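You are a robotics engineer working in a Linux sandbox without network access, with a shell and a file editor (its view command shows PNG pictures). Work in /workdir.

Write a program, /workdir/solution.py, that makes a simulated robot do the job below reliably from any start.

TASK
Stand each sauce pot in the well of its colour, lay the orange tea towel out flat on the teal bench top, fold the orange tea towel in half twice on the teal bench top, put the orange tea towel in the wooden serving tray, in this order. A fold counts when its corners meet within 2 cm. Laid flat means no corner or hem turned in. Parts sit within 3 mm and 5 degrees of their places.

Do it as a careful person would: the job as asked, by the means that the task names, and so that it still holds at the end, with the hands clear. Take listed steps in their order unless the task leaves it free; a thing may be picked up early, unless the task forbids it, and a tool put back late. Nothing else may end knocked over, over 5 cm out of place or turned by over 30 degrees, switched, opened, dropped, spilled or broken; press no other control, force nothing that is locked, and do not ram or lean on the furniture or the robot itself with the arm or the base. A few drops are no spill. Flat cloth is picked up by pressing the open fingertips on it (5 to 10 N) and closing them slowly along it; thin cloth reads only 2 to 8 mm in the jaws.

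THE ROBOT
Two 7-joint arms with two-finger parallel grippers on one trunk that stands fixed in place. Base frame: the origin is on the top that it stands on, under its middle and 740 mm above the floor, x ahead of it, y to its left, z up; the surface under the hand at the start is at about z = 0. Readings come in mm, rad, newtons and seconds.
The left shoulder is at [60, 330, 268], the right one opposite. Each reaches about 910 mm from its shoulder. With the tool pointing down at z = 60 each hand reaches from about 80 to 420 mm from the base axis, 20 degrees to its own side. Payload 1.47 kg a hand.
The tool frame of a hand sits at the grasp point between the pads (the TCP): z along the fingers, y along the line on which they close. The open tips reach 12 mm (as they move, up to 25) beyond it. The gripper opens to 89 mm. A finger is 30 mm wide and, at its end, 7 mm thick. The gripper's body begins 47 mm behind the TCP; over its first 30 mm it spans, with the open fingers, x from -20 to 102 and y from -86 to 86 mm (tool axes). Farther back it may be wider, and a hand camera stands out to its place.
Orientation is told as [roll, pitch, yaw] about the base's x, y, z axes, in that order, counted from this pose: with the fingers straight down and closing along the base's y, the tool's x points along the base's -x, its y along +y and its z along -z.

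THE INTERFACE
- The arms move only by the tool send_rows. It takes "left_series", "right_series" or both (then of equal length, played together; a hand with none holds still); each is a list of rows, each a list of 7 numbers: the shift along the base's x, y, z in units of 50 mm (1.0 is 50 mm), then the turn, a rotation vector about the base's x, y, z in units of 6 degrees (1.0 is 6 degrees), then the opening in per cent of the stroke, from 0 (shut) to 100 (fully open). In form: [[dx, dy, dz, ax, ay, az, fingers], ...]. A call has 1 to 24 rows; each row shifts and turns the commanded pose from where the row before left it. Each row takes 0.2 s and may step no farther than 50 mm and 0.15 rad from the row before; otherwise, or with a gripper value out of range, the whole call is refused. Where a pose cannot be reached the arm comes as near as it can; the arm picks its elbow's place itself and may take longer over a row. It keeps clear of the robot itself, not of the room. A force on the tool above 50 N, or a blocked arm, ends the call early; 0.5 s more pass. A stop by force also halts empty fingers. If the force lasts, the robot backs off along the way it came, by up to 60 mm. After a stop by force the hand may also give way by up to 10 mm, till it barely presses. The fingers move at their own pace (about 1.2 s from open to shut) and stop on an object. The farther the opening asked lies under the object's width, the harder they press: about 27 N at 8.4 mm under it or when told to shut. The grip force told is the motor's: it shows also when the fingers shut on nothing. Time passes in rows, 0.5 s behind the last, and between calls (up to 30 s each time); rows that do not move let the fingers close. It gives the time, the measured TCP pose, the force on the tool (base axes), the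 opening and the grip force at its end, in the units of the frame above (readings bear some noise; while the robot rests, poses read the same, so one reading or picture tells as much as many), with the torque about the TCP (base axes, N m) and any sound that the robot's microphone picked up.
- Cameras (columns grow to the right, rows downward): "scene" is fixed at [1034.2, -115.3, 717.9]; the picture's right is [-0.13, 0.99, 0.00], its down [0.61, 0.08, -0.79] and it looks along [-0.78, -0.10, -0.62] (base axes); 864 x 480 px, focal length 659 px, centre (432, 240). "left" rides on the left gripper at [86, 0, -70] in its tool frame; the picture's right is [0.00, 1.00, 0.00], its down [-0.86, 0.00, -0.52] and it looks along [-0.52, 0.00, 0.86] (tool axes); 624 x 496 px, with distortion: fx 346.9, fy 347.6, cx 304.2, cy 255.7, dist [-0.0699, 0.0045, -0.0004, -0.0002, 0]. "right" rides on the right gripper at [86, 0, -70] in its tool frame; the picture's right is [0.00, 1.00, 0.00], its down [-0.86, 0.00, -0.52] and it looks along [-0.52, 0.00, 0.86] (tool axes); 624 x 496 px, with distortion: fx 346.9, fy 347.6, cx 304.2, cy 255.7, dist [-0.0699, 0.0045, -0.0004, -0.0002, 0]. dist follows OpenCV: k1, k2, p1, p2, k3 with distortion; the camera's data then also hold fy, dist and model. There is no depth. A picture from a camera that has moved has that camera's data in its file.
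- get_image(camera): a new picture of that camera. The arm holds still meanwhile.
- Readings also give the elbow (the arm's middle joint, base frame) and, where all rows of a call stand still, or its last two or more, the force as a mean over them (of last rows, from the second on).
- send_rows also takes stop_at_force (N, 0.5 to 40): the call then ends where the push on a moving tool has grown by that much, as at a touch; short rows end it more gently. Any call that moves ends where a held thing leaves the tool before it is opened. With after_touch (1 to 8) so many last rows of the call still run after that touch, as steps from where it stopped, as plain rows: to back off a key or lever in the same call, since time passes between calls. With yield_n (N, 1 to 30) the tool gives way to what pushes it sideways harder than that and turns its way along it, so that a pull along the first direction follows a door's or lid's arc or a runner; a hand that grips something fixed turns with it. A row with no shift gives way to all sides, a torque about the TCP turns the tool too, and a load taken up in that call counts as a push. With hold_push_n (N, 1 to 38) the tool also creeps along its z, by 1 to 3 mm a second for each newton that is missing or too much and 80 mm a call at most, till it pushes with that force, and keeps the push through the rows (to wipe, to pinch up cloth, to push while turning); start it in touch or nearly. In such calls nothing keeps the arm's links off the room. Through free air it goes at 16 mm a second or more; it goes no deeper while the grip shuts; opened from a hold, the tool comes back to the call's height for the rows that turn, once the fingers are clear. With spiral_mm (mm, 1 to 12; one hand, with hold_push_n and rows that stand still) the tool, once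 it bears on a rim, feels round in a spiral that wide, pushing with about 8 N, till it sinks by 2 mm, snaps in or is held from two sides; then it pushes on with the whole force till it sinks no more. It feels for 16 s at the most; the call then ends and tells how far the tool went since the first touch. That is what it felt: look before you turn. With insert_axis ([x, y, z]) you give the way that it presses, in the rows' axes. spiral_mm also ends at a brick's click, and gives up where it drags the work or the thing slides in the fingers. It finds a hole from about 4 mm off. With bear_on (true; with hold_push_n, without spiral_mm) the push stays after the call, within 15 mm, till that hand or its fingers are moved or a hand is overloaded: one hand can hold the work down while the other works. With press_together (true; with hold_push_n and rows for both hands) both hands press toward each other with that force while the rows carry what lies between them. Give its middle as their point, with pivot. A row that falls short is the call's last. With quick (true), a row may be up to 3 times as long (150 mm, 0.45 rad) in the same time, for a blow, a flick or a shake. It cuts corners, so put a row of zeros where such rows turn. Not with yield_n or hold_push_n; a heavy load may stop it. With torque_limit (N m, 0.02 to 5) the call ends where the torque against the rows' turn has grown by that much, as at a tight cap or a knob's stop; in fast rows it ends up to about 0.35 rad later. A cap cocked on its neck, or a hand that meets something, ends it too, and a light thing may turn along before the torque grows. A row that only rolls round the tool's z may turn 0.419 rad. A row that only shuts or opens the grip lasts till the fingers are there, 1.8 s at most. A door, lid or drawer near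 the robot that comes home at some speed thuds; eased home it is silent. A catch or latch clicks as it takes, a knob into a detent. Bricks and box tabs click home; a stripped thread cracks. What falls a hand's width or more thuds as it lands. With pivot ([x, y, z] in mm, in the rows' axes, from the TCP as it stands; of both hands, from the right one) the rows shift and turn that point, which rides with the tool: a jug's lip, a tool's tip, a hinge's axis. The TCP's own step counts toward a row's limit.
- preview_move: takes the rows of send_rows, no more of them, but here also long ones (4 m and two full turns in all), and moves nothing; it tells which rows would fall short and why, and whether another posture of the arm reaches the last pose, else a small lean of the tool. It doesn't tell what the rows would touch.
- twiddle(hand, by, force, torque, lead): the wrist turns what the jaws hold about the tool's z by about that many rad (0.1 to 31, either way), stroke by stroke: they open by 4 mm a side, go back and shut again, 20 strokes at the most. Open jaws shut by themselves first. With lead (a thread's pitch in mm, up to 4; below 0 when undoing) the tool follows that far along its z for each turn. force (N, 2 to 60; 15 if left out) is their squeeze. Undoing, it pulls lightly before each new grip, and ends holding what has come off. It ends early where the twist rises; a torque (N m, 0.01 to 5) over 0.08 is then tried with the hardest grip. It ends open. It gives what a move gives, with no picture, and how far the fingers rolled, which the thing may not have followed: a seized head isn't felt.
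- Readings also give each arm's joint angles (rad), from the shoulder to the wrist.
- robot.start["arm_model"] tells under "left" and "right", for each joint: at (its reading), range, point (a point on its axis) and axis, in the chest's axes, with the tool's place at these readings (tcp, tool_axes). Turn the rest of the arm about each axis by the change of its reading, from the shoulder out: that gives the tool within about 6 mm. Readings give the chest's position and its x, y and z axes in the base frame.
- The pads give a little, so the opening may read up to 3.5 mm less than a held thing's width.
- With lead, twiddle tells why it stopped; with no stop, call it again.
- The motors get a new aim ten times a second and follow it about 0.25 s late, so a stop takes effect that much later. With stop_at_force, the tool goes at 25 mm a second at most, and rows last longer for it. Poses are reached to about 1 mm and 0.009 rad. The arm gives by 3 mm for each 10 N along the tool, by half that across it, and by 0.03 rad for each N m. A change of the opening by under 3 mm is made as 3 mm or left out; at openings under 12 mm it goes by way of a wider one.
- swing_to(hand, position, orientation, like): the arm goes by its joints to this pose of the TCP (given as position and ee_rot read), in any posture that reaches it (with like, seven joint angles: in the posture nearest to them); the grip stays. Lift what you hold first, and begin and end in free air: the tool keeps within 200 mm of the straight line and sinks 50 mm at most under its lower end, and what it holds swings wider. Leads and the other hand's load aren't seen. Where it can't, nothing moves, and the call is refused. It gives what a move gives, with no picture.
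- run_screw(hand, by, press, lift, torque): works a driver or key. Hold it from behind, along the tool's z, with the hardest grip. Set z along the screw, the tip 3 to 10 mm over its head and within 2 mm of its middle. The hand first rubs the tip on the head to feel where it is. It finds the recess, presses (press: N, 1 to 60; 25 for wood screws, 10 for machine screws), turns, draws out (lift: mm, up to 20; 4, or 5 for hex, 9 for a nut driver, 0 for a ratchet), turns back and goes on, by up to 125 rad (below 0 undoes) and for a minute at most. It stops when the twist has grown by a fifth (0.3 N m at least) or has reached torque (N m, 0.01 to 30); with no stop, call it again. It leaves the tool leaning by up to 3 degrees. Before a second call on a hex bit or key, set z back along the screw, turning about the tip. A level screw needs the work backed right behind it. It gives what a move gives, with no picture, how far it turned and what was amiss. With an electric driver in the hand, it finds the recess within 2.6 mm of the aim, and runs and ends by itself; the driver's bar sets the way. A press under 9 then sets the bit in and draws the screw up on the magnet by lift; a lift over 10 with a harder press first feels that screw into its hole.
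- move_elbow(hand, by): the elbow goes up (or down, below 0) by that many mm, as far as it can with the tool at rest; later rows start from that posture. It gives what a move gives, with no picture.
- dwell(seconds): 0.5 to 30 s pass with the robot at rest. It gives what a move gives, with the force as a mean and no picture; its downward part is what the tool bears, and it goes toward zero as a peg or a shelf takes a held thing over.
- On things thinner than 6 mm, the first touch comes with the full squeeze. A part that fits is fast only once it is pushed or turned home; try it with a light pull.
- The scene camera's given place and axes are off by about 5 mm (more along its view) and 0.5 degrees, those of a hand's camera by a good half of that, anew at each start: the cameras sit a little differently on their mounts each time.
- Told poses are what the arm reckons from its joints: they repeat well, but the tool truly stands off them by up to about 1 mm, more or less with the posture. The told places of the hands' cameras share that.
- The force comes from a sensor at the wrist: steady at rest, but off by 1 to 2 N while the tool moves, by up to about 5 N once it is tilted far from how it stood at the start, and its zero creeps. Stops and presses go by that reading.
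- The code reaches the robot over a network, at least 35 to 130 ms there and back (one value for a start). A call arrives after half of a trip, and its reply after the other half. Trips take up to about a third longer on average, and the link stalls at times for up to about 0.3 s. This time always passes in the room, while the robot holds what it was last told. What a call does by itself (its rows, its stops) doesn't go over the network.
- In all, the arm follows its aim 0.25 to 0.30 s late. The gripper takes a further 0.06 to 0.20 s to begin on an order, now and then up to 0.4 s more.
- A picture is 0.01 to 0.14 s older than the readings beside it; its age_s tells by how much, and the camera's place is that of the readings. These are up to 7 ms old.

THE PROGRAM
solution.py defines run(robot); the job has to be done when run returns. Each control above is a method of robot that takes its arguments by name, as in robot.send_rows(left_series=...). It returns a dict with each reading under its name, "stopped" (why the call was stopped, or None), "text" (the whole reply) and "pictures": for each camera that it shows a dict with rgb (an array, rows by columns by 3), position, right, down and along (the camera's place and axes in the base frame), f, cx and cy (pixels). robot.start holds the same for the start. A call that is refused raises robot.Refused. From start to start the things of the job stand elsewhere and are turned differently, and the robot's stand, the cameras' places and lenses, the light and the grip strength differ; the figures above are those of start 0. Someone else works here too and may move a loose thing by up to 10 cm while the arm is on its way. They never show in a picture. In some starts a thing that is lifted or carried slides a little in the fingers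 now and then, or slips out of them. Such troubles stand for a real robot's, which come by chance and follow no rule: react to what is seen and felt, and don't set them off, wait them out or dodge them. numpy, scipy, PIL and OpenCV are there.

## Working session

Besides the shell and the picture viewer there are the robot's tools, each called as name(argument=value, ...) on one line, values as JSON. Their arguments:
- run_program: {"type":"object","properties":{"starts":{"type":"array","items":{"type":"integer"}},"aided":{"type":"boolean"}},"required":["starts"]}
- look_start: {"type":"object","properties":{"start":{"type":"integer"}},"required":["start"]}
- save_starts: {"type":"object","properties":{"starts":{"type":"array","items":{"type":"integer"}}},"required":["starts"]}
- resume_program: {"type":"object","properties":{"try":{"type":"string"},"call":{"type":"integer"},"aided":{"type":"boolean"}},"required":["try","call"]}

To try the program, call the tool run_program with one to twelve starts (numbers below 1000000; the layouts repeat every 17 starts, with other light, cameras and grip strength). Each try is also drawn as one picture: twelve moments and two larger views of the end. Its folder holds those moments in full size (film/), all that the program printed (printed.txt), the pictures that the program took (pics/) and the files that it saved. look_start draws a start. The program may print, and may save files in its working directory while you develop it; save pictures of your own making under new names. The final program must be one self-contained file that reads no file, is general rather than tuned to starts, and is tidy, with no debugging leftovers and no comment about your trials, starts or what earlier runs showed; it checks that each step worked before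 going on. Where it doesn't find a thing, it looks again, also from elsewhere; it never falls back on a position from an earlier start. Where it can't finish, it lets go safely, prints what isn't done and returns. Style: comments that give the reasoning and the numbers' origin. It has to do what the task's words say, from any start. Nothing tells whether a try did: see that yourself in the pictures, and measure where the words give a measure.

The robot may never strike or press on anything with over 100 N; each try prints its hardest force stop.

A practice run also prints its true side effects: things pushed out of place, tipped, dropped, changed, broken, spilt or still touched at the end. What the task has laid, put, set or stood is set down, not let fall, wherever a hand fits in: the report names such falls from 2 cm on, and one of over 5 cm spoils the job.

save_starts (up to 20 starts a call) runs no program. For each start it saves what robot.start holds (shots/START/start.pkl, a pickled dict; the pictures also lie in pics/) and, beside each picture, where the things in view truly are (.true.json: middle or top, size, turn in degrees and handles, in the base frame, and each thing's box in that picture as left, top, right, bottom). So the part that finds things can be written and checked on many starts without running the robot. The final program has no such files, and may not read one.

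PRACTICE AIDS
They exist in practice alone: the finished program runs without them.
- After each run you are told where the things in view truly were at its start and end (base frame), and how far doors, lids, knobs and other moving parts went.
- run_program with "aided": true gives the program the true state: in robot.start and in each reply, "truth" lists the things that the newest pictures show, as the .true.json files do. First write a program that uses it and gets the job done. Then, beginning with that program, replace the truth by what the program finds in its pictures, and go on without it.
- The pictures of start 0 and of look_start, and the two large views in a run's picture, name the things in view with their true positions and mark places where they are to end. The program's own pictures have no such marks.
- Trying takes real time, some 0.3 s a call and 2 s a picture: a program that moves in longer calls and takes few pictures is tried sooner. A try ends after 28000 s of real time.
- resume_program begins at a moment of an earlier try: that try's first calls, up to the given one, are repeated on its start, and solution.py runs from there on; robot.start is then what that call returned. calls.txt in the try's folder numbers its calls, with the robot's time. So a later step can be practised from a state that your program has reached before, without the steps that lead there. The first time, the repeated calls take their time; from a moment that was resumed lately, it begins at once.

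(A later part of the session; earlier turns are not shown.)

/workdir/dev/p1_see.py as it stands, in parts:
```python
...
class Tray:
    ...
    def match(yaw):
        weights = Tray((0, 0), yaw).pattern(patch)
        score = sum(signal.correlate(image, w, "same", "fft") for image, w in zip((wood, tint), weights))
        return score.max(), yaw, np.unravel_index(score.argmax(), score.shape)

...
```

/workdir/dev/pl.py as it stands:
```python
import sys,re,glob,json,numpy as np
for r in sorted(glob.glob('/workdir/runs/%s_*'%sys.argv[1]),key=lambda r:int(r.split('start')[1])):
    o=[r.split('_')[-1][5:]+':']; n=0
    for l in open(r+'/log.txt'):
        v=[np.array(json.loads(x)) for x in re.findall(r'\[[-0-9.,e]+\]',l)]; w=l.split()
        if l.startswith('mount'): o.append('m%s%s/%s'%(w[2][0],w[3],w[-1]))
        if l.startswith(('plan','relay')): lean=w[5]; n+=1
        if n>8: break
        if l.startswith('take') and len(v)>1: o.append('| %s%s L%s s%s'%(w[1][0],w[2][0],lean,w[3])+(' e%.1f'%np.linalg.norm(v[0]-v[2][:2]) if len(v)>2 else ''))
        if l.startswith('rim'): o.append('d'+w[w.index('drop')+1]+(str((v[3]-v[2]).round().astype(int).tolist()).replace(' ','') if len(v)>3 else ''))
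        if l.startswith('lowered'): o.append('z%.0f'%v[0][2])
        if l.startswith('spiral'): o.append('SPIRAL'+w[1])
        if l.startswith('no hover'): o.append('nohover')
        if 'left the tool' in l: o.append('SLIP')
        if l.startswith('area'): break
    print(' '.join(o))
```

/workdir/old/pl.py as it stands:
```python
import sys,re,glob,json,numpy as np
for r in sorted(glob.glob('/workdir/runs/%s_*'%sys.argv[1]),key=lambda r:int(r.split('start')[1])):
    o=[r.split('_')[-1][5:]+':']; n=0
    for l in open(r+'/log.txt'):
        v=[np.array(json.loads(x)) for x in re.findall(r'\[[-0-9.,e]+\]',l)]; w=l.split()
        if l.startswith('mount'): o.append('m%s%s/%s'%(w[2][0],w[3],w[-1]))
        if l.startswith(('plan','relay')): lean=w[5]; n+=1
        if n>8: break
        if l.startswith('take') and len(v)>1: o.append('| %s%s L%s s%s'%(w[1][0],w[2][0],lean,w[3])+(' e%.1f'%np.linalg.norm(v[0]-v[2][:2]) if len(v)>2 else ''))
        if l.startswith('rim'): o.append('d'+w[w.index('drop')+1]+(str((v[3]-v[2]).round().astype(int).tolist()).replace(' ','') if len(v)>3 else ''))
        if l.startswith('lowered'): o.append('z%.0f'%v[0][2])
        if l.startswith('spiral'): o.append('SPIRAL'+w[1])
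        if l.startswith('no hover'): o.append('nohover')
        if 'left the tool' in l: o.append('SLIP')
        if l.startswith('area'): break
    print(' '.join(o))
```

run_program(starts=[51,53,55,56,57,58,60,62,63,64,65,67], aided=true)

```text
start 51: the program ran to its end; ended at 1184 s after 742 calls; force stops 1, the hardest at 50 N; side effects: none; picture: runs/073_start51/film.png
truly, at the start (base frame, mm): wooden serving tray middle [315.0, 2.0, 16.0], turned 147.0 degrees; chilli sauce pot middle [140.0, -229.0, 30.0], turned 8.0 degrees; garlic sauce pot middle [127.0, -590.0, 30.0], turned -80.0 degrees; mint sauce pot middle [235.0, -384.0, 30.0], turned 55.0 degrees; mango sauce pot middle [4.0, -208.0, 30.0], turned 60.0 degrees; orange tea towel middle [434.0, -449.0, 29.0], its own corners [[491.0, -539.0, 7.0], [401.0, -488.0, 1.0], [467.0, -402.0, 1.0], [462.0, -511.0, 45.0]], 15% lying open; teal bench top top [200.0, -100.0, 0.0], turned 90.0 degrees; serving tray top [332.0, 28.0, 6.0], turned 147.0 degrees
truly, at the end (base frame, mm): wooden serving tray middle [461.0, -142.0, 16.0], turned 151.0 degrees; chilli sauce pot middle [458.0, -285.0, 39.0], turned -89.0 degrees; garlic sauce pot middle [421.0, -263.0, 36.0], turned -5.0 degrees; mint sauce pot middle [378.0, -239.0, 36.0], turned 131.0 degrees; mango sauce pot middle [337.0, -215.0, 36.0], turned 68.0 degrees; orange tea towel middle [287.0, -365.0, 9.0], its own corners [[325.0, -533.0, 1.0], [238.0, -174.0, 2.0], [367.0, -256.0, 93.0], [314.0, -522.0, 11.0]], 56% lying open; teal bench top top [200.0, -100.0, 0.0], turned 90.0 degrees; serving tray top [476.0, -115.0, 6.0], turned 151.0 degrees
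GIVEUP time

start 53: the program ran to its end; ended at 582 s after 318 calls; force stops 0; side effects: none; picture: runs/073_start53/film.png
truly, at the start (base frame, mm): wooden serving tray middle [335.0, 169.0, 16.0], turned -131.0 degrees; chilli sauce pot middle [10.0, -235.0, 30.0], turned -164.0 degrees; garlic sauce pot middle [175.0, -246.0, 30.0], turned 37.0 degrees; mint sauce pot middle [38.0, -81.0, 30.0], turned -168.0 degrees; mango sauce pot middle [275.0, -89.0, 30.0], turned 121.0 degrees; orange tea towel middle [449.0, -344.0, 28.0], its own corners [[487.0, -450.0, 6.0], [397.0, -357.0, 1.0], [527.0, -293.0, 8.0], [471.0, -416.0, 34.0]], 17% lying open; teal bench top top [200.0, 0.0, 0.0], turned 90.0 degrees; serving tray top [311.0, 189.0, 6.0], turned -131.0 degrees
truly, at the end (base frame, mm): wooden serving tray middle [335.0, 170.0, 16.0], turned -130.0 degrees; chilli sauce pot middle [10.0, -235.0, 30.0], turned -164.0 degrees; garlic sauce pot middle [446.0, 108.0, 36.0], turned -180.0 degrees; mint sauce pot middle [415.0, 71.0, 36.0], turned -66.0 degrees; mango sauce pot middle [383.0, 34.0, 36.0], turned 145.0 degrees; orange tea towel middle [449.0, -344.0, 28.0], its own corners [[487.0, -450.0, 6.0], [397.0, -357.0, 1.0], [527.0, -293.0, 8.0], [471.0, -416.0, 34.0]], 17% lying open; teal bench top top [200.0, 0.0, 0.0], turned 90.0 degrees; serving tray top [311.0, 190.0, 6.0], turned -130.0 degrees
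GIVEUP not in their wells: red

start 55: the program ran to its end; ended at 1168 s after 712 calls; force stops 0; side effects: none; picture: runs/073_start55/film.png
truly, at the start (base frame, mm): wooden serving tray middle [328.0, 26.0, 16.0], turned -29.0 degrees; chilli sauce pot middle [254.0, -401.0, 30.0], turned 113.0 degrees; garlic sauce pot middle [193.0, -552.0, 30.0], turned 173.0 degrees; mint sauce pot middle [58.0, -199.0, 30.0], turned -154.0 degrees; mango sauce pot middle [130.0, -652.0, 30.0], turned -167.0 degrees; orange tea towel middle [409.0, -433.0, 31.0], its own corners [[481.0, -505.0, 12.0], [385.0, -460.0, 1.0], [430.0, -402.0, 3.0], [465.0, -504.0, 30.0]], 14% lying open; teal bench top top [200.0, -100.0, 0.0], turned 90.0 degrees; serving tray top [313.0, -1.0, 6.0], turned -29.0 degrees
truly, at the end (base frame, mm): wooden serving tray middle [329.0, 27.0, 16.0], turned -29.0 degrees; chilli sauce pot middle [326.0, 171.0, 36.0], turned -164.0 degrees; garlic sauce pot middle [369.0, 148.0, 36.0], turned -130.0 degrees; mint sauce pot middle [412.0, 125.0, 36.0], turned 127.0 degrees; mango sauce pot middle [453.0, 100.0, 36.0], turned -91.0 degrees; orange tea towel middle [364.0, -412.0, 3.0], its own corners [[255.0, -609.0, 12.0], [290.0, -232.0, 2.0], [495.0, -214.0, 1.0], [473.0, -605.0, 1.0]], 78% lying open; teal bench top top [200.0, -100.0, 0.0], turned 90.0 degrees; serving tray top [314.0, -1.0, 6.0], turned -29.0 degrees
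GIVEUP time

start 56: the program ran to its end; ended at 1170 s after 771 calls; force stops 0; side effects: none; picture: runs/073_start56/film.png
truly, at the start (base frame, mm): wooden serving tray middle [296.0, 358.0, 16.0], turned 176.0 degrees; chilli sauce pot middle [202.0, -255.0, 30.0], turned 144.0 degrees; garlic sauce pot middle [148.0, -28.0, 30.0], turned -109.0 degrees; mint sauce pot middle [46.0, -230.0, 30.0], turned -71.0 degrees; mango sauce pot middle [179.0, 141.0, 30.0], turned 63.0 degrees; orange tea towel middle [385.0, -144.0, 23.0], its own corners [[450.0, -245.0, 23.0], [361.0, -162.0, 1.0], [464.0, -102.0, 23.0], [346.0, -229.0, 13.0]], 26% lying open; teal bench top top [150.0, 150.0, 0.0], turned 90.0 degrees; serving tray top [298.0, 389.0, 6.0], turned 176.0 degrees
truly, at the end (base frame, mm): wooden serving tray middle [298.0, 357.0, 16.0], turned 176.0 degrees; chilli sauce pot middle [363.0, 227.0, 36.0], turned 99.0 degrees; garlic sauce pot middle [315.0, 230.0, 36.0], turned -65.0 degrees; mint sauce pot middle [266.0, 233.0, 36.0], turned -177.0 degrees; mango sauce pot middle [218.0, 237.0, 36.0], turned 62.0 degrees; orange tea towel middle [347.0, -301.0, 2.0], its own corners [[249.0, -87.0, 1.0], [181.0, -471.0, 1.0], [451.0, -516.0, -6.0], [509.0, -124.0, 1.0]], 98% lying open; teal bench top top [150.0, 150.0, 0.0], turned 90.0 degrees
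GIVEUP time

start 57: the program ran to its end; ended at 1195 s after 731 calls; force stops 0; side effects: none; picture: runs/073_start57/film.png
truly, at the start (base frame, mm): wooden serving tray middle [288.0, 147.0, 16.0], turned 153.0 degrees; chilli sauce pot middle [52.0, -114.0, 30.0], turned 2.0 degrees; garlic sauce pot middle [156.0, -81.0, 30.0], turned -42.0 degrees; mint sauce pot middle [240.0, -237.0, 30.0], turned 22.0 degrees; mango sauce pot middle [201.0, -518.0, 30.0], turned -150.0 degrees; orange tea towel middle [445.0, -333.0, 25.0], its own corners [[500.0, -419.0, 4.0], [412.0, -350.0, 1.0], [499.0, -291.0, 17.0], [461.0, -411.0, 63.0]], 22% lying open; teal bench top top [200.0, 0.0, 0.0], turned 90.0 degrees; serving tray top [302.0, 175.0, 6.0], turned 153.0 degrees
truly, at the end (base frame, mm): wooden serving tray middle [288.0, 147.0, 16.0], turned 153.0 degrees; chilli sauce pot middle [297.0, 2.0, 36.0], turned -95.0 degrees; garlic sauce pot middle [254.0, 25.0, 36.0], turned -23.0 degrees; mint sauce pot middle [209.0, 47.0, 36.0], turned 31.0 degrees; mango sauce pot middle [166.0, 69.0, 36.0], turned -22.0 degrees; orange tea towel middle [380.0, -359.0, 2.0], its own corners [[252.0, -157.0, 1.0], [240.0, -536.0, 13.0], [505.0, -563.0, 1.0], [521.0, -172.0, 1.0]], 97% lying open; serving tray top [302.0, 175.0, 6.0], turned 153.0 degrees
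GIVEUP time

start 58: the program ran to its end; ended at 937 s after 595 calls; force stops 0; side effects: none; picture: runs/073_start58/film.png
truly, at the start (base frame, mm): wooden serving tray middle [326.0, 53.0, 16.0], turned 76.0 degrees; chilli sauce pot middle [73.0, -140.0, 30.0], turned 63.0 degrees; garlic sauce pot middle [67.0, -592.0, 30.0], turned -2.0 degrees; mint sauce pot middle [238.0, -127.0, 30.0], turned 66.0 degrees; mango sauce pot middle [227.0, -293.0, 30.0], turned 114.0 degrees; orange tea towel middle [420.0, -427.0, 23.0], its own corners [[474.0, -524.0, 14.0], [390.0, -451.0, 1.0], [474.0, -384.0, 19.0], [394.0, -511.0, 32.0]], 25% lying open; serving tray top [356.0, 45.0, 6.0], turned 76.0 degrees
truly, at the end (base frame, mm): wooden serving tray middle [326.0, 52.0, 16.0], turned 76.0 degrees; chilli sauce pot middle [187.0, 11.0, 36.0], turned 76.0 degrees; garlic sauce pot middle [199.0, 58.0, 36.0], turned 137.0 degrees; mint sauce pot middle [211.0, 105.0, 36.0], turned 88.0 degrees; mango sauce pot middle [223.0, 153.0, 36.0], turned 132.0 degrees; orange tea towel middle [375.0, 41.0, 10.0], its own corners [[452.0, -38.0, 16.0], [439.0, -46.0, 18.0], [447.0, -46.0, 19.0], [451.0, -43.0, 19.0]], 26% lying open; teal bench top top [200.0, -100.0, 0.0], turned 90.0 degrees; serving tray top [356.0, 45.0, 6.0], turned 76.0 degrees

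start 60: the program ran to its end; ended at 1200 s after 741 calls; force stops 0; side effects: none; picture: runs/073_start60/film.png
truly, at the start (base frame, mm): wooden serving tray middle [327.0, 374.0, 16.0], turned -133.0 degrees; chilli sauce pot middle [179.0, -20.0, 30.0], turned 134.0 degrees; garlic sauce pot middle [218.0, 66.0, 30.0], turned -47.0 degrees; mint sauce pot middle [400.0, 53.0, 30.0], turned -94.0 degrees; mango sauce pot middle [313.0, -27.0, 30.0], turned 93.0 degrees; orange tea towel middle [452.0, -210.0, 26.0], its own corners [[527.0, -298.0, 25.0], [425.0, -216.0, 1.0], [506.0, -192.0, 28.0], [456.0, -290.0, 51.0]], 21% lying open; serving tray top [305.0, 395.0, 6.0], turned -133.0 degrees
truly, at the end (base frame, mm): wooden serving tray middle [327.0, 374.0, 16.0], turned -133.0 degrees; chilli sauce pot middle [469.0, 341.0, 36.0], turned -143.0 degrees; garlic sauce pot middle [436.0, 305.0, 36.0], turned 27.0 degrees; mint sauce pot middle [402.0, 269.0, 36.0], turned -35.0 degrees; mango sauce pot middle [369.0, 235.0, 36.0], turned 110.0 degrees; orange tea towel middle [301.0, -288.0, 9.0], its own corners [[454.0, -409.0, 4.0], [277.0, -92.0, 1.0], [335.0, -128.0, 1.0], [265.0, -462.0, 7.0]], 48% lying open; teal bench top top [200.0, 100.0, 0.0], turned 90.0 degrees; serving tray top [305.0, 395.0, 6.0], turned -133.0 degrees
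GIVEUP time

start 62: the program ran to its end; ended at 1187 s after 844 calls; force stops 0; side effects: none; picture: runs/073_start62/film.png
truly, at the start (base frame, mm): wooden serving tray middle [256.0, 500.0, 16.0], turned 86.0 degrees; chilli sauce pot middle [216.0, -24.0, 30.0], turned -127.0 degrees; garlic sauce pot middle [143.0, -2.0, 30.0], turned -38.0 degrees; mint sauce pot middle [141.0, 155.0, 30.0], turned -158.0 degrees; mango sauce pot middle [257.0, 293.0, 30.0], turned 77.0 degrees; orange tea towel middle [380.0, -130.0, 28.0], its own corners [[404.0, -228.0, 6.0], [342.0, -149.0, 1.0], [441.0, -108.0, 12.0], [377.0, -206.0, 42.0]], 17% lying open; teal bench top top [200.0, 150.0, 0.0], turned 90.0 degrees; serving tray top [286.0, 497.0, 6.0], turned 86.0 degrees
truly, at the end (base frame, mm): wooden serving tray middle [255.0, 500.0, 16.0], turned 86.0 degrees; chilli sauce pot middle [126.0, 437.0, 36.0], turned -28.0 degrees; garlic sauce pot middle [129.0, 486.0, 36.0], turned 123.0 degrees; mint sauce pot middle [133.0, 534.0, 36.0], turned 4.0 degrees; mango sauce pot middle [136.0, 583.0, 36.0], turned -180.0 degrees; orange tea towel middle [427.0, 0.0, 3.0], its own corners [[550.0, -202.0, 6.0], [549.0, 167.0, 20.0], [307.0, 200.0, 4.0], [296.0, -188.0, 1.0]], 91% lying open; teal bench top top [200.0, 150.0, 0.0], turned 90.0 degrees; serving tray top [286.0, 498.0, 6.0], turned 86.0 degrees
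GIVEUP time

start 63: the program ran to its end; ended at 1188 s after 721 calls; force stops 0; side effects: none; picture: runs/073_start63/film.png
truly, at the start (base frame, mm): wooden serving tray middle [347.0, 223.0, 16.0], turned -1.0 degrees; chilli sauce pot middle [202.0, -222.0, 30.0], turned -130.0 degrees; garlic sauce pot middle [242.0, -27.0, 30.0], turned -39.0 degrees; mint sauce pot middle [108.0, 111.0, 30.0], turned -158.0 degrees; mango sauce pot middle [91.0, -188.0, 30.0], turned -128.0 degrees; orange tea towel middle [392.0, -268.0, 23.0], its own corners [[451.0, -355.0, 13.0], [366.0, -292.0, 1.0], [438.0, -226.0, 24.0], [358.0, -344.0, 1.0]], 25% lying open; teal bench top top [150.0, 100.0, 0.0], turned 90.0 degrees; serving tray top [347.0, 192.0, 6.0], turned -1.0 degrees
truly, at the end (base frame, mm): wooden serving tray middle [342.0, 230.0, 16.0], turned -3.0 degrees; chilli sauce pot middle [276.0, 359.0, 36.0], turned 36.0 degrees; garlic sauce pot middle [325.0, 357.0, 36.0], turned 29.0 degrees; mint sauce pot middle [373.0, 355.0, 36.0], turned -68.0 degrees; mango sauce pot middle [420.0, 352.0, 36.0], turned 58.0 degrees; orange tea towel middle [357.0, -191.0, 8.0], its own corners [[209.0, -370.0, 5.0], [297.0, -71.0, 1.0], [424.0, 7.0, 4.0], [462.0, -352.0, 1.0]], 60% lying open; teal bench top top [150.0, 100.0, 0.0], turned 90.0 degrees; serving tray top [340.0, 199.0, 6.0], turned -3.0 degrees
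GIVEUP time

start 64: the program ran to its end; ended at 1164 s after 733 calls; force stops 0; side effects: none; picture: runs/073_start64/film.png
truly, at the start (base frame, mm): wooden serving tray middle [167.0, 76.0, 16.0], turned 179.0 degrees; chilli sauce pot middle [100.0, -636.0, 30.0], turned -94.0 degrees; garlic sauce pot middle [234.0, -717.0, 30.0], turned 145.0 degrees; mint sauce pot middle [179.0, -446.0, 30.0], turned -157.0 degrees; mango sauce pot middle [172.0, -303.0, 30.0], turned 83.0 degrees; orange tea towel middle [373.0, -614.0, 25.0], its own corners [[446.0, -718.0, 19.0], [351.0, -634.0, 1.0], [419.0, -594.0, 19.0], [328.0, -699.0, 1.0]], 23% lying open; teal bench top top [150.0, -250.0, 0.0], turned 90.0 degrees; serving tray top [167.0, 107.0, 6.0], turned 179.0 degrees
truly, at the end (base frame, mm): wooden serving tray middle [168.0, 76.0, 16.0], turned 180.0 degrees; chilli sauce pot middle [241.0, -50.0, 36.0], turned 15.0 degrees; garlic sauce pot middle [193.0, -50.0, 36.0], turned -114.0 degrees; mint sauce pot middle [144.0, -50.0, 36.0], turned -130.0 degrees; mango sauce pot middle [95.0, -49.0, 36.0], turned 103.0 degrees; orange tea towel middle [304.0, -204.0, 5.0], its own corners [[357.0, -105.0, 4.0], [353.0, -112.0, 29.0], [358.0, -107.0, 21.0], [357.0, -124.0, 2.0]], 27% lying open; teal bench top top [150.0, -250.0, 0.0], turned 90.0 degrees; serving tray top [169.0, 107.0, 6.0], turned 180.0 degrees
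GIVEUP time

start 65: the program ran to its end; ended at 1023 s after 676 calls; force stops 0; side effects: none; picture: runs/073_start65/film.png
truly, at the start (base frame, mm): wooden serving tray middle [302.0, 86.0, 16.0], turned 26.0 degrees; chilli sauce pot middle [233.0, -545.0, 30.0], turned 144.0 degrees; garlic sauce pot middle [345.0, -194.0, 30.0], turned 59.0 degrees; mint sauce pot middle [164.0, -204.0, 30.0], turned -68.0 degrees; mango sauce pot middle [50.0, -577.0, 30.0], turned -78.0 degrees; orange tea towel middle [402.0, -409.0, 29.0], its own corners [[407.0, -517.0, 7.0], [357.0, -402.0, 1.0], [450.0, -405.0, 11.0], [381.0, -490.0, 38.0]], 16% lying open; teal bench top top [200.0, -100.0, 0.0], turned 90.0 degrees; serving tray top [316.0, 59.0, 6.0], turned 26.0 degrees
truly, at the end (base frame, mm): wooden serving tray middle [303.0, 91.0, 16.0], turned 26.0 degrees; chilli sauce pot middle [182.0, 172.0, 36.0], turned -59.0 degrees; garlic sauce pot middle [227.0, 193.0, 36.0], turned 95.0 degrees; mint sauce pot middle [270.0, 215.0, 36.0], turned -119.0 degrees; mango sauce pot middle [314.0, 234.0, 36.0], turned 15.0 degrees; orange tea towel middle [316.0, 57.0, 10.0], its own corners [[299.0, -55.0, 14.0], [303.0, -53.0, 7.0], [301.0, -57.0, 12.0], [298.0, -56.0, 12.0]], 27% lying open; teal bench top top [200.0, -100.0, 0.0], turned 90.0 degrees; serving tray top [316.0, 63.0, 6.0], turned 26.0 degrees

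start 67: the program ran to its end; ended at 1204 s after 805 calls; force stops 1, the hardest at 50 N; side effects: none; picture: runs/073_start67/film.png
truly, at the start (base frame, mm): wooden serving tray middle [274.0, 191.0, 16.0], turned 177.0 degrees; chilli sauce pot middle [123.0, -487.0, 30.0], turned 26.0 degrees; garlic sauce pot middle [59.0, -225.0, 30.0], turned -41.0 degrees; mint sauce pot middle [184.0, -303.0, 30.0], turned -78.0 degrees; mango sauce pot middle [91.0, -106.0, 30.0], turned -8.0 degrees; orange tea towel middle [410.0, -367.0, 30.0], its own corners [[459.0, -458.0, 2.0], [369.0, -395.0, 1.0], [487.0, -308.0, 5.0], [442.0, -436.0, 43.0]], 16% lying open; teal bench top top [200.0, 0.0, 0.0], turned 90.0 degrees; serving tray top [276.0, 222.0, 6.0], turned 177.0 degrees
truly, at the end (base frame, mm): wooden serving tray middle [276.0, 190.0, 16.0], turned 177.0 degrees; chilli sauce pot middle [342.0, 62.0, 36.0], turned 76.0 degrees; garlic sauce pot middle [294.0, 63.0, 36.0], turned -150.0 degrees; mint sauce pot middle [245.0, 65.0, 36.0], turned -114.0 degrees; mango sauce pot middle [197.0, 69.0, 36.0], turned 22.0 degrees; orange tea towel middle [287.0, -450.0, 6.0], its own corners [[456.0, -345.0, 3.0], [268.0, -643.0, 1.0], [367.0, -513.0, 1.0], [211.0, -237.0, 11.0]], 61% lying open; teal bench top top [200.0, 0.0, 0.0], turned 90.0 degrees; serving tray top [277.0, 221.0, 6.0], turned 177.0 degrees
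GIVEUP time
```

```bash
cd /workdir; cat > dev/sm.py <<'E'
"""sm.py RUN [starts]: one-line summaries of the towel stage"""
import sys,glob,re
for d in sorted(glob.glob(f'/workdir/runs/{sys.argv[1]}_start*'),key=lambda d:int(d.split('start')[-1])):
    s=d.split('start')[-1]
    if sys.argv[2:] and s not in sys.argv[2:]: continue
    out=[];sh='';t=''
    for l in open(d+'/log.txt'):
        m=re.match(r'  pic #\d+ \w+ t (\d+) \(([0-9.]+) ',l)
        if m: t=m.group(1); sh='%.2f'%float(m.group(2)); sh=sh[1:] if sh[0]=='0' else sh
        elif l.startswith('area'): out.append('area'+l.split()[2])
        elif l.startswith('STATE'): out.append(('|'+sh) if l.split()[1]=='0' else f'\n   S{l.split()[1]}@{t}')
        elif l.startswith('FLATTEN'): out.append({'heap':'H','trailed':'T','hem':'L'}[l.split()[1]])
        elif l.startswith('  span'): out.append('+' if l.split()[2]=='1' else '-')
        elif l.startswith('TIDY drag'): out.append('?')
        elif l.startswith('  drag') and out[-1]=='?': out[-1]='d'
        elif l.startswith('TIDY corner'): out.append('c')
        elif l.startswith('SPREAD'): out.append(' '+re.search(r'\(.*?\)',l).group(0))
        elif l.startswith('FOLD'): out.append(' F' if not l.startswith('FOLD ()') else ' F0')
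        elif l.startswith('CARRY'): out.append(' C')
        elif l.startswith('  hems'): out.append(' h'+l.split()[1])
        elif l.startswith('  landing'): out.append(' land')
        elif l.startswith('   MOVED'): out.append('M')
        elif l.startswith('   UNREACH'): out.append('U')
        elif l.startswith('   no come_down'): out.append('N')
        elif l.startswith('   FENCE'): out.append('Z')
        elif l.startswith('   STOP'): out.append('!' if 'force' in l or 'blocked' in l else '~')
        elif l.startswith(('END','GIVEUP','Traceback')): out.append(' '+l.strip()[:40])
        elif l.startswith('done'): out.append(' '+l.split()[1])
    print(s,'(%d)'%(int(s)%17),''.join(out))
E
python3 dev/sm.py 073; python3 dev/pl.py 073 | cut -c1-330
```

```text
51 (0) ~!~area[328,-332]|.18H|.34T~|.47L+|.29H-|.58H|.33T-|.46H-|.51L+|.34H-|.41H-|.42H-|.51H|.25T- GIVEUP time 1184
53 (2)  GIVEUP not in their wells: red 582
55 (4) ~area[376,-386]|.17H|.33T-|.56H|.35T~|.24H-|.55H|.33T-|.57L+|.89d|.96d|.97d|.97c|.98L|.96L-|.84d|.86d|.86L+|.84?d|.97c
   S1@859
   S2@895 (5 17) F0
   S2@910 F0
   S2@910 F0
   S2@910-|.58H-|.59L+|.66L- GIVEUP time 1168
56 (5) area[332,-234]|.28H-|.58L+|.82d|.86d|.94?d|.97d|.96d
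   S1@373
   S2@406 (10 8) F
   S3@470 (69) C~|.22H|.25T-|.52L+|.75d|.91???d|.89d|.90L-|.87d|.93???c|.95c|.96L|.97d|.97c|.97d
   S1@874
   S2@910 (9 9) F|.28H-|.58L+|.74?d|.76?d|.77L-|.82????d GIVEUP time 1170
57 (6) area[354,-356]|.23H-|.44H-|.49H-|.54L+|.77L-|.71L+|.78d|.83d|.96c|.96L+|.85d|.86d|.87L-|.76d|.76d|.75H-|.55L+|.56H-|.57H|.24T|.31T-|.64L+|.74d|.73d|.74L- GIVEUP time 1194
58 (7) area[358,-370]|.25H-|.47H-|.55H-|.57H-|.57L+|.66L-|.91d|.92d|.95d|.95d|.96d|.96c
   S1@728
   S2@762 (5 8) F
   S3@824 (9) C~ C C h4.7 land (15) END 933 {24 [[452,-38,16],[439,-46,18],[ 937
60 (9) area[358,-252]|.22H|.32T-|.58L+|.65L-|.82d|.87???d|.92d|.91c|.92?L+|.89d|.94d|.94d|.95d
   S1@570
   S2@610 (73 8) F
   S3@670 (86) C C C h4.9 land (87)|.17H|.30T-|.36H|.23T-|.54H|.28T- GIVEUP time 1200
62 (11) area[358,-9]|.19H|.33T-|.70L+|.89?d|.96d|.97d|.96d|.97c|.96d|.97d|.97L+!|.27H-|.50L+|.82?d|.89d|.90d|.90L~|.70L-|.94d|.95d|.96d|.96d|.96d|.96d|.97L+!|.27H-|.51H-|.75d|.82d|.82d|.82L+ GIVEUP time 1187
63 (12) area[321,-248]|.27H|.32T|.29T|.38L+|.66L-|.84?d|.93??L+|.72H-|.45H-|.41H-|.48H-|.48H|.29T-|.39H-|.46H-|.59L+|.67H-|.57L+ GIVEUP time 1188
64 (13) area[310,-319]|.25H|.33T-|.59H-|.36H-|.38H-|.35H-|.35H-|.35H|.32T|.35T|.35H|.42T-|.45L+|.75L-|.76d|.79d|.92d|.96?c
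   S1@1049
   S2@1089 (25 5) F
   S3@1145 (30)
   S3@1154 GIVEUP time 1164
65 (14) ~~area[369,-381]|.19H|.35T-|.31H-|.65L+|.82d|.84d|.93?d|.96d|.96d|.97L|.93L+|.83d|.85d|.90?d|.94d|.95d|.97c|.97d|.98d|.98L-|.95d|.98c|.99d
   S1@841
   S2@874 (4 8) F
   S3@934 (9) C C h5.1 land (8) END 1019 {23 [[299,-55,14],[303,-53,7],[ 1023
67 (16) area[358,-352]|.20H~|.18H|.33T|.32T-|.58H~|.21H|.19T-|.56L+|.76d|.81d|.87d|.90d|.97c
   S1@592
   S2@630 (6 6) F
   S3@690 (18) C~ C C h4.5 land (20)|.18H|.21T|.18T|.13T|.16T|.10T|.14T|.19T-! GIVEUP time 1204
51: mr3/0.355 ml3/0.564 | gr L15 s1 e1.4 d-4[1,0,-1] z1 | yr L30 s0.889 e1.0 SLIP z0 | yl L0 s1 e1.0 SLIP z1 | yr L0 s1 e1.4 d1.5[1,-1,0] z2 | wr L0 s1 e1.4 d-4[-1,0,0] z1 | rr L30 s1 e0.0 d3.5[0,0,-1] z-0
53: ml3/0.449 mr3/0.484 | yl L0 s1 e0.0 d3[0,1,-3] z3 | gr L0 s1 e0.1 d1.5[0,0,-2] z1 | wr L-30 s1 e1.4 d2.5[0,0,0] z1 | rr L-42 s1 e1.4 | rr L-42 s1 e2.2 | rr L-42 s1 e2.2
55: ml3/0.419 mr3/0.149 | rr L15 s1 e1.4 d-2.5[0,-2,-1] z0 | wr L0 s1 e1.4 d0.5[0,0,-1] z1 | gr L30 s0.994 e0.0 d20.5[-1,0,0] z-0 | yr L0 s1 e1.4 d0.5[1,0,0] z12 SPIRAL0.1
56: ml3/0.524 mr3/0.377 | yr L-15 s1 e2.2 d-1[0,1,0] z-0 | gr L30 s1 e1.4 d1.5[1,0,0] z0 | wl L0 s1 e1.4 d1[0,1,0] z0 | rr L30 s0.994 e1.4 d21[0,-1,0] z0
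57: ml3/0.497 mr3/0.488 | yr L15 s1 e0.0 d0[0,0,0] z1 | gl L0 s1 e1.0 d0.5[0,0,1] z-1 | wl L0 s1 e1.4 d0.5[1,-2,0] z0 | rr L15 s1 e0.0 d-3.5[1,0,0] z0
58: ml3/0.647 mr3/0.7 | yr L30 s1 e0.0 d-2.5[-1,0,-2] z2 | gr L0 s1 e1.0 d0[1,-1,0] z0 | wr L0 s1 e1.0 | wr L-15 s1 e1.0 d-1.5[0,-1,-1] z1 | rr L15 s1 e0.0 d-3[0,0,0] z0
60: ml3/0.53 mr3/0.0833 | yl L0 s1 e1.0 d-0.5[-1,0,-1] z0 | gl L0 s1 e0.0 d-0.5[0,0,0] z0 | wl L0 s1 e0.0 d-1.5[0,0,0] z-0 | rl L0 s1 e1.0 d0[-1,-1,-2] z1
62: ml3/0.678 mr3/0.0283 | rl L30 s1 e0.0 d-4[-1,0,-1] z1 | wl L15 s1 e1.4 d3.5[0,1,-4] z4 | gl L15 s1 e1.0 d0.5[0,0,-1] z1 | yl L15 s1 e1.4 d0.5[0,1,0] z0
63: ml3/0.503 mr3/0.242 | rr L-15 s1 e2.0 d0[-2,3,-1] z12 SPIRAL1.14 | wl L0 s1 e1.0 d1[0,0,0] z0 | gl L15 s1 e0.0 d0.5[1,0,0] z0 | yr L-30 s1 e1.0 d-4[0,0,0] z1
64: mr3/0.667 ml3/0.709 | yr L30 s1 e1.0 d-0.5[-1,0,-1] z1 | gr L30 s1 e1.0 d-0.5[1,0,0] z0 | wr L0 s1 e1.0 d-1.5[0,1,0] z-1 | rr L0 s1 e0.0 d-0.5[-1,0,-1] z1
65: ml3/0.394 mr3/0.483 | rr L0 s1 e1.4 d0[-1,2,-1] z0 | wr L0 s1 e2.0 d0[1,1,-1] z11 SPIRAL0.7 | gl L-15 s1 e3.0 d1[-1,-2,-1] z1 | yr L0 s0.992 e8.1 | yr L15 s1 e2.2 d-1[2,1,1] z12 SPIRAL-0.459
67: ml3/0.543 mr3/0.459 | yr L15 s1 e2.2 d-0.5[1,1,1] z-0 | gr L30 s1 e1.0 d0.5[1,0,0] z0 | wr L30 s0.49 e52.4 | wr L30 s0.369 e1.4 d-0.5[1,0,1] z-1 | rr L15 s1 e1.0 d-0.5[0,0,0] z1
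```

```bash
cd /workdir; python3 dev/pv3.py v/a.png 8 2.4 0.0 "heap|trailed" 073_start{51,57,63,64}
```

```text
(no output)
```

View /workdir/v/a.png

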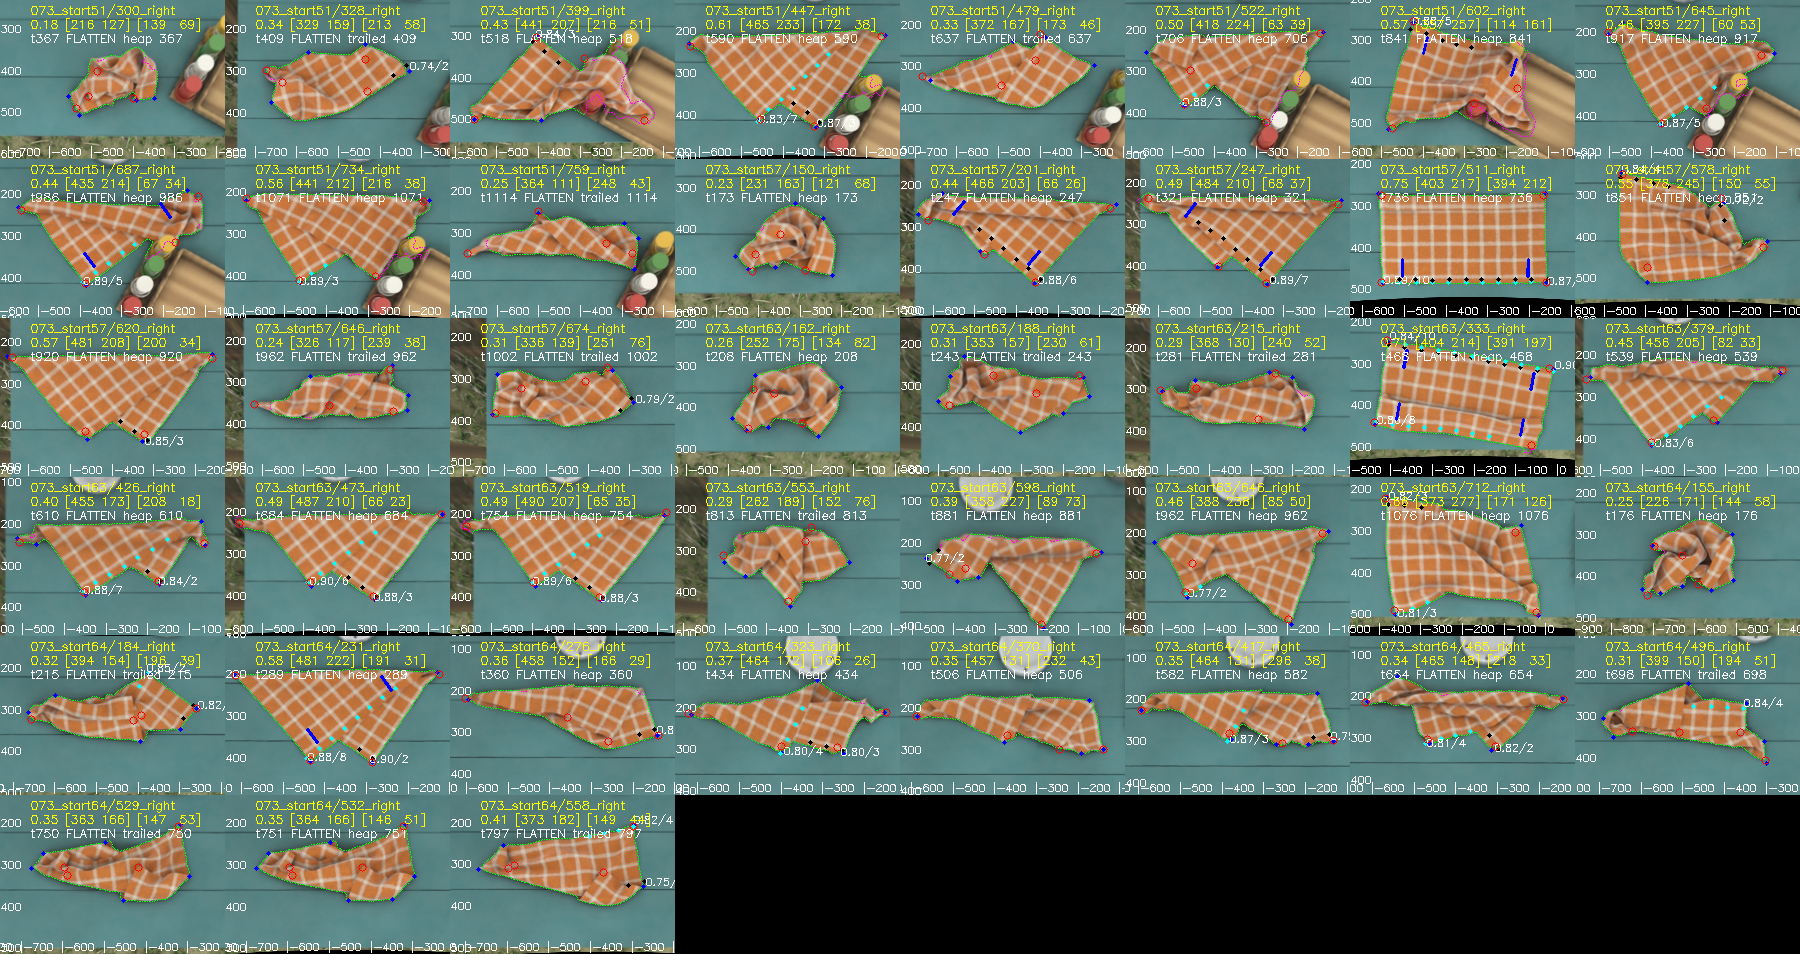

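```bash
cd /workdir; python3 dev/pv3.py v/a.png 7 2.0 0.925 "." 073_start{55,56,57,58,62,65}; grep -nE "^(survey|take|plan|rim|check|   STOP)" runs/073_start51/log.txt | sed -E 's/\[\[-1[^(]*\(/(/' | cut -c1-150 | head -32
```

```text
1:survey 14.6 ([337,28] 237) ((460 -438 85.3 0 40) (460 -438 47.4 0 90)) ((red ([146,-226] 0)) (white ([133,-585] 0)) (green ([240,-381] 0)) (yellow (
6:plan green right [242,-382,56] 164 15 [227,-88,62] 235 55.1
7:take green right 1 [234,-385] [240,-381] {[235,-384,30] 0}
10:rim green [1.12,0.84] 0.0977 [0.0,0.0,1.0,0.0] drop -4 [216,-103,127] {[217,-103,126] 1}
12:plan yellow right [6,-202,55] 312 30 [190,-67,61] 135 84.5
14:take yellow right 0.889 [3,-208] [9,-206] {[4,-208,30] 0}
15:   STOP 72 stopped in row 4 (right hand): the held thing left the tool; the commanded pose is now the measured one
18:survey 123 ([334,31] 237) ((458 -442 85.1 0 40) (458 -442 47.3 0 90)) ((green ([227,-89] 6)) (red ([142,-230] 0)) (white ([128,-591] 0)) (yellow ([
36:   STOP 128 stopped (right hand): the force on the tool passed its limit at 50 N (the readings are from after the stop); t
43:plan yellow left [224,113,56] 147 0 [187,-63,62] 118 201
44:take yellow left 1 [225,114] [224,113] {[226,114,30] 0}
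45:   STOP 147 stopped in row 5 (left hand): the held thing left the tool; the commanded pose is now the measured one
49:survey 236 ([463,-110] 241) ((458 -442 85.1 0 40) (458 -442 47.3 0 90)) ((green ([366,-235] 6)) (red ([142,-231] 0)) (white ([128,-591] 0)) (yellow
67:plan yellow right [209,-69,56] 240 0 [324,-212,62] 184 289
68:take yellow right 1 [209,-69] [209,-69] {[210,-68,30] 0}
69:rim yellow [-2.16,-2.72] 0.1 [0.0,0.0,0.0,1.0] drop 1.5 [291,-181,118] {[292,-182,118] 1}
71:plan white right [128,-591,56] 105 0 [406,-261,62] 181 309
73:take white right 1 [128,-591] [128,-591] {[127,-590,30] 0}
74:rim white [2.34,-1.5] 0.1 [0.0,1.0,0.0,0.0] drop -4 [360,-262,117] {[359,-262,117] 1}
76:plan red right [145,-227,55] 230 30 [454,-289,61] 137 334
77:take red right 1 [140,-229] [142,-231] {[140,-229,30] 0}
79:rim red [0.56,-0.09] 0.0958 [1.0,0.0,0.0,0.0] drop 3.5 [461,-295,127] {[461,-295,126] 0}
81:check ((0.963 [-0.79,-0.75]) (0.966 [-2.67,0.33]) (1 [-1.62,1.29]) (0.976 [-1.67,1.25]))
101:   STOP 300 stopped in row 1 (right hand): the held thing left the tool; the commanded pose is now the measured one
```

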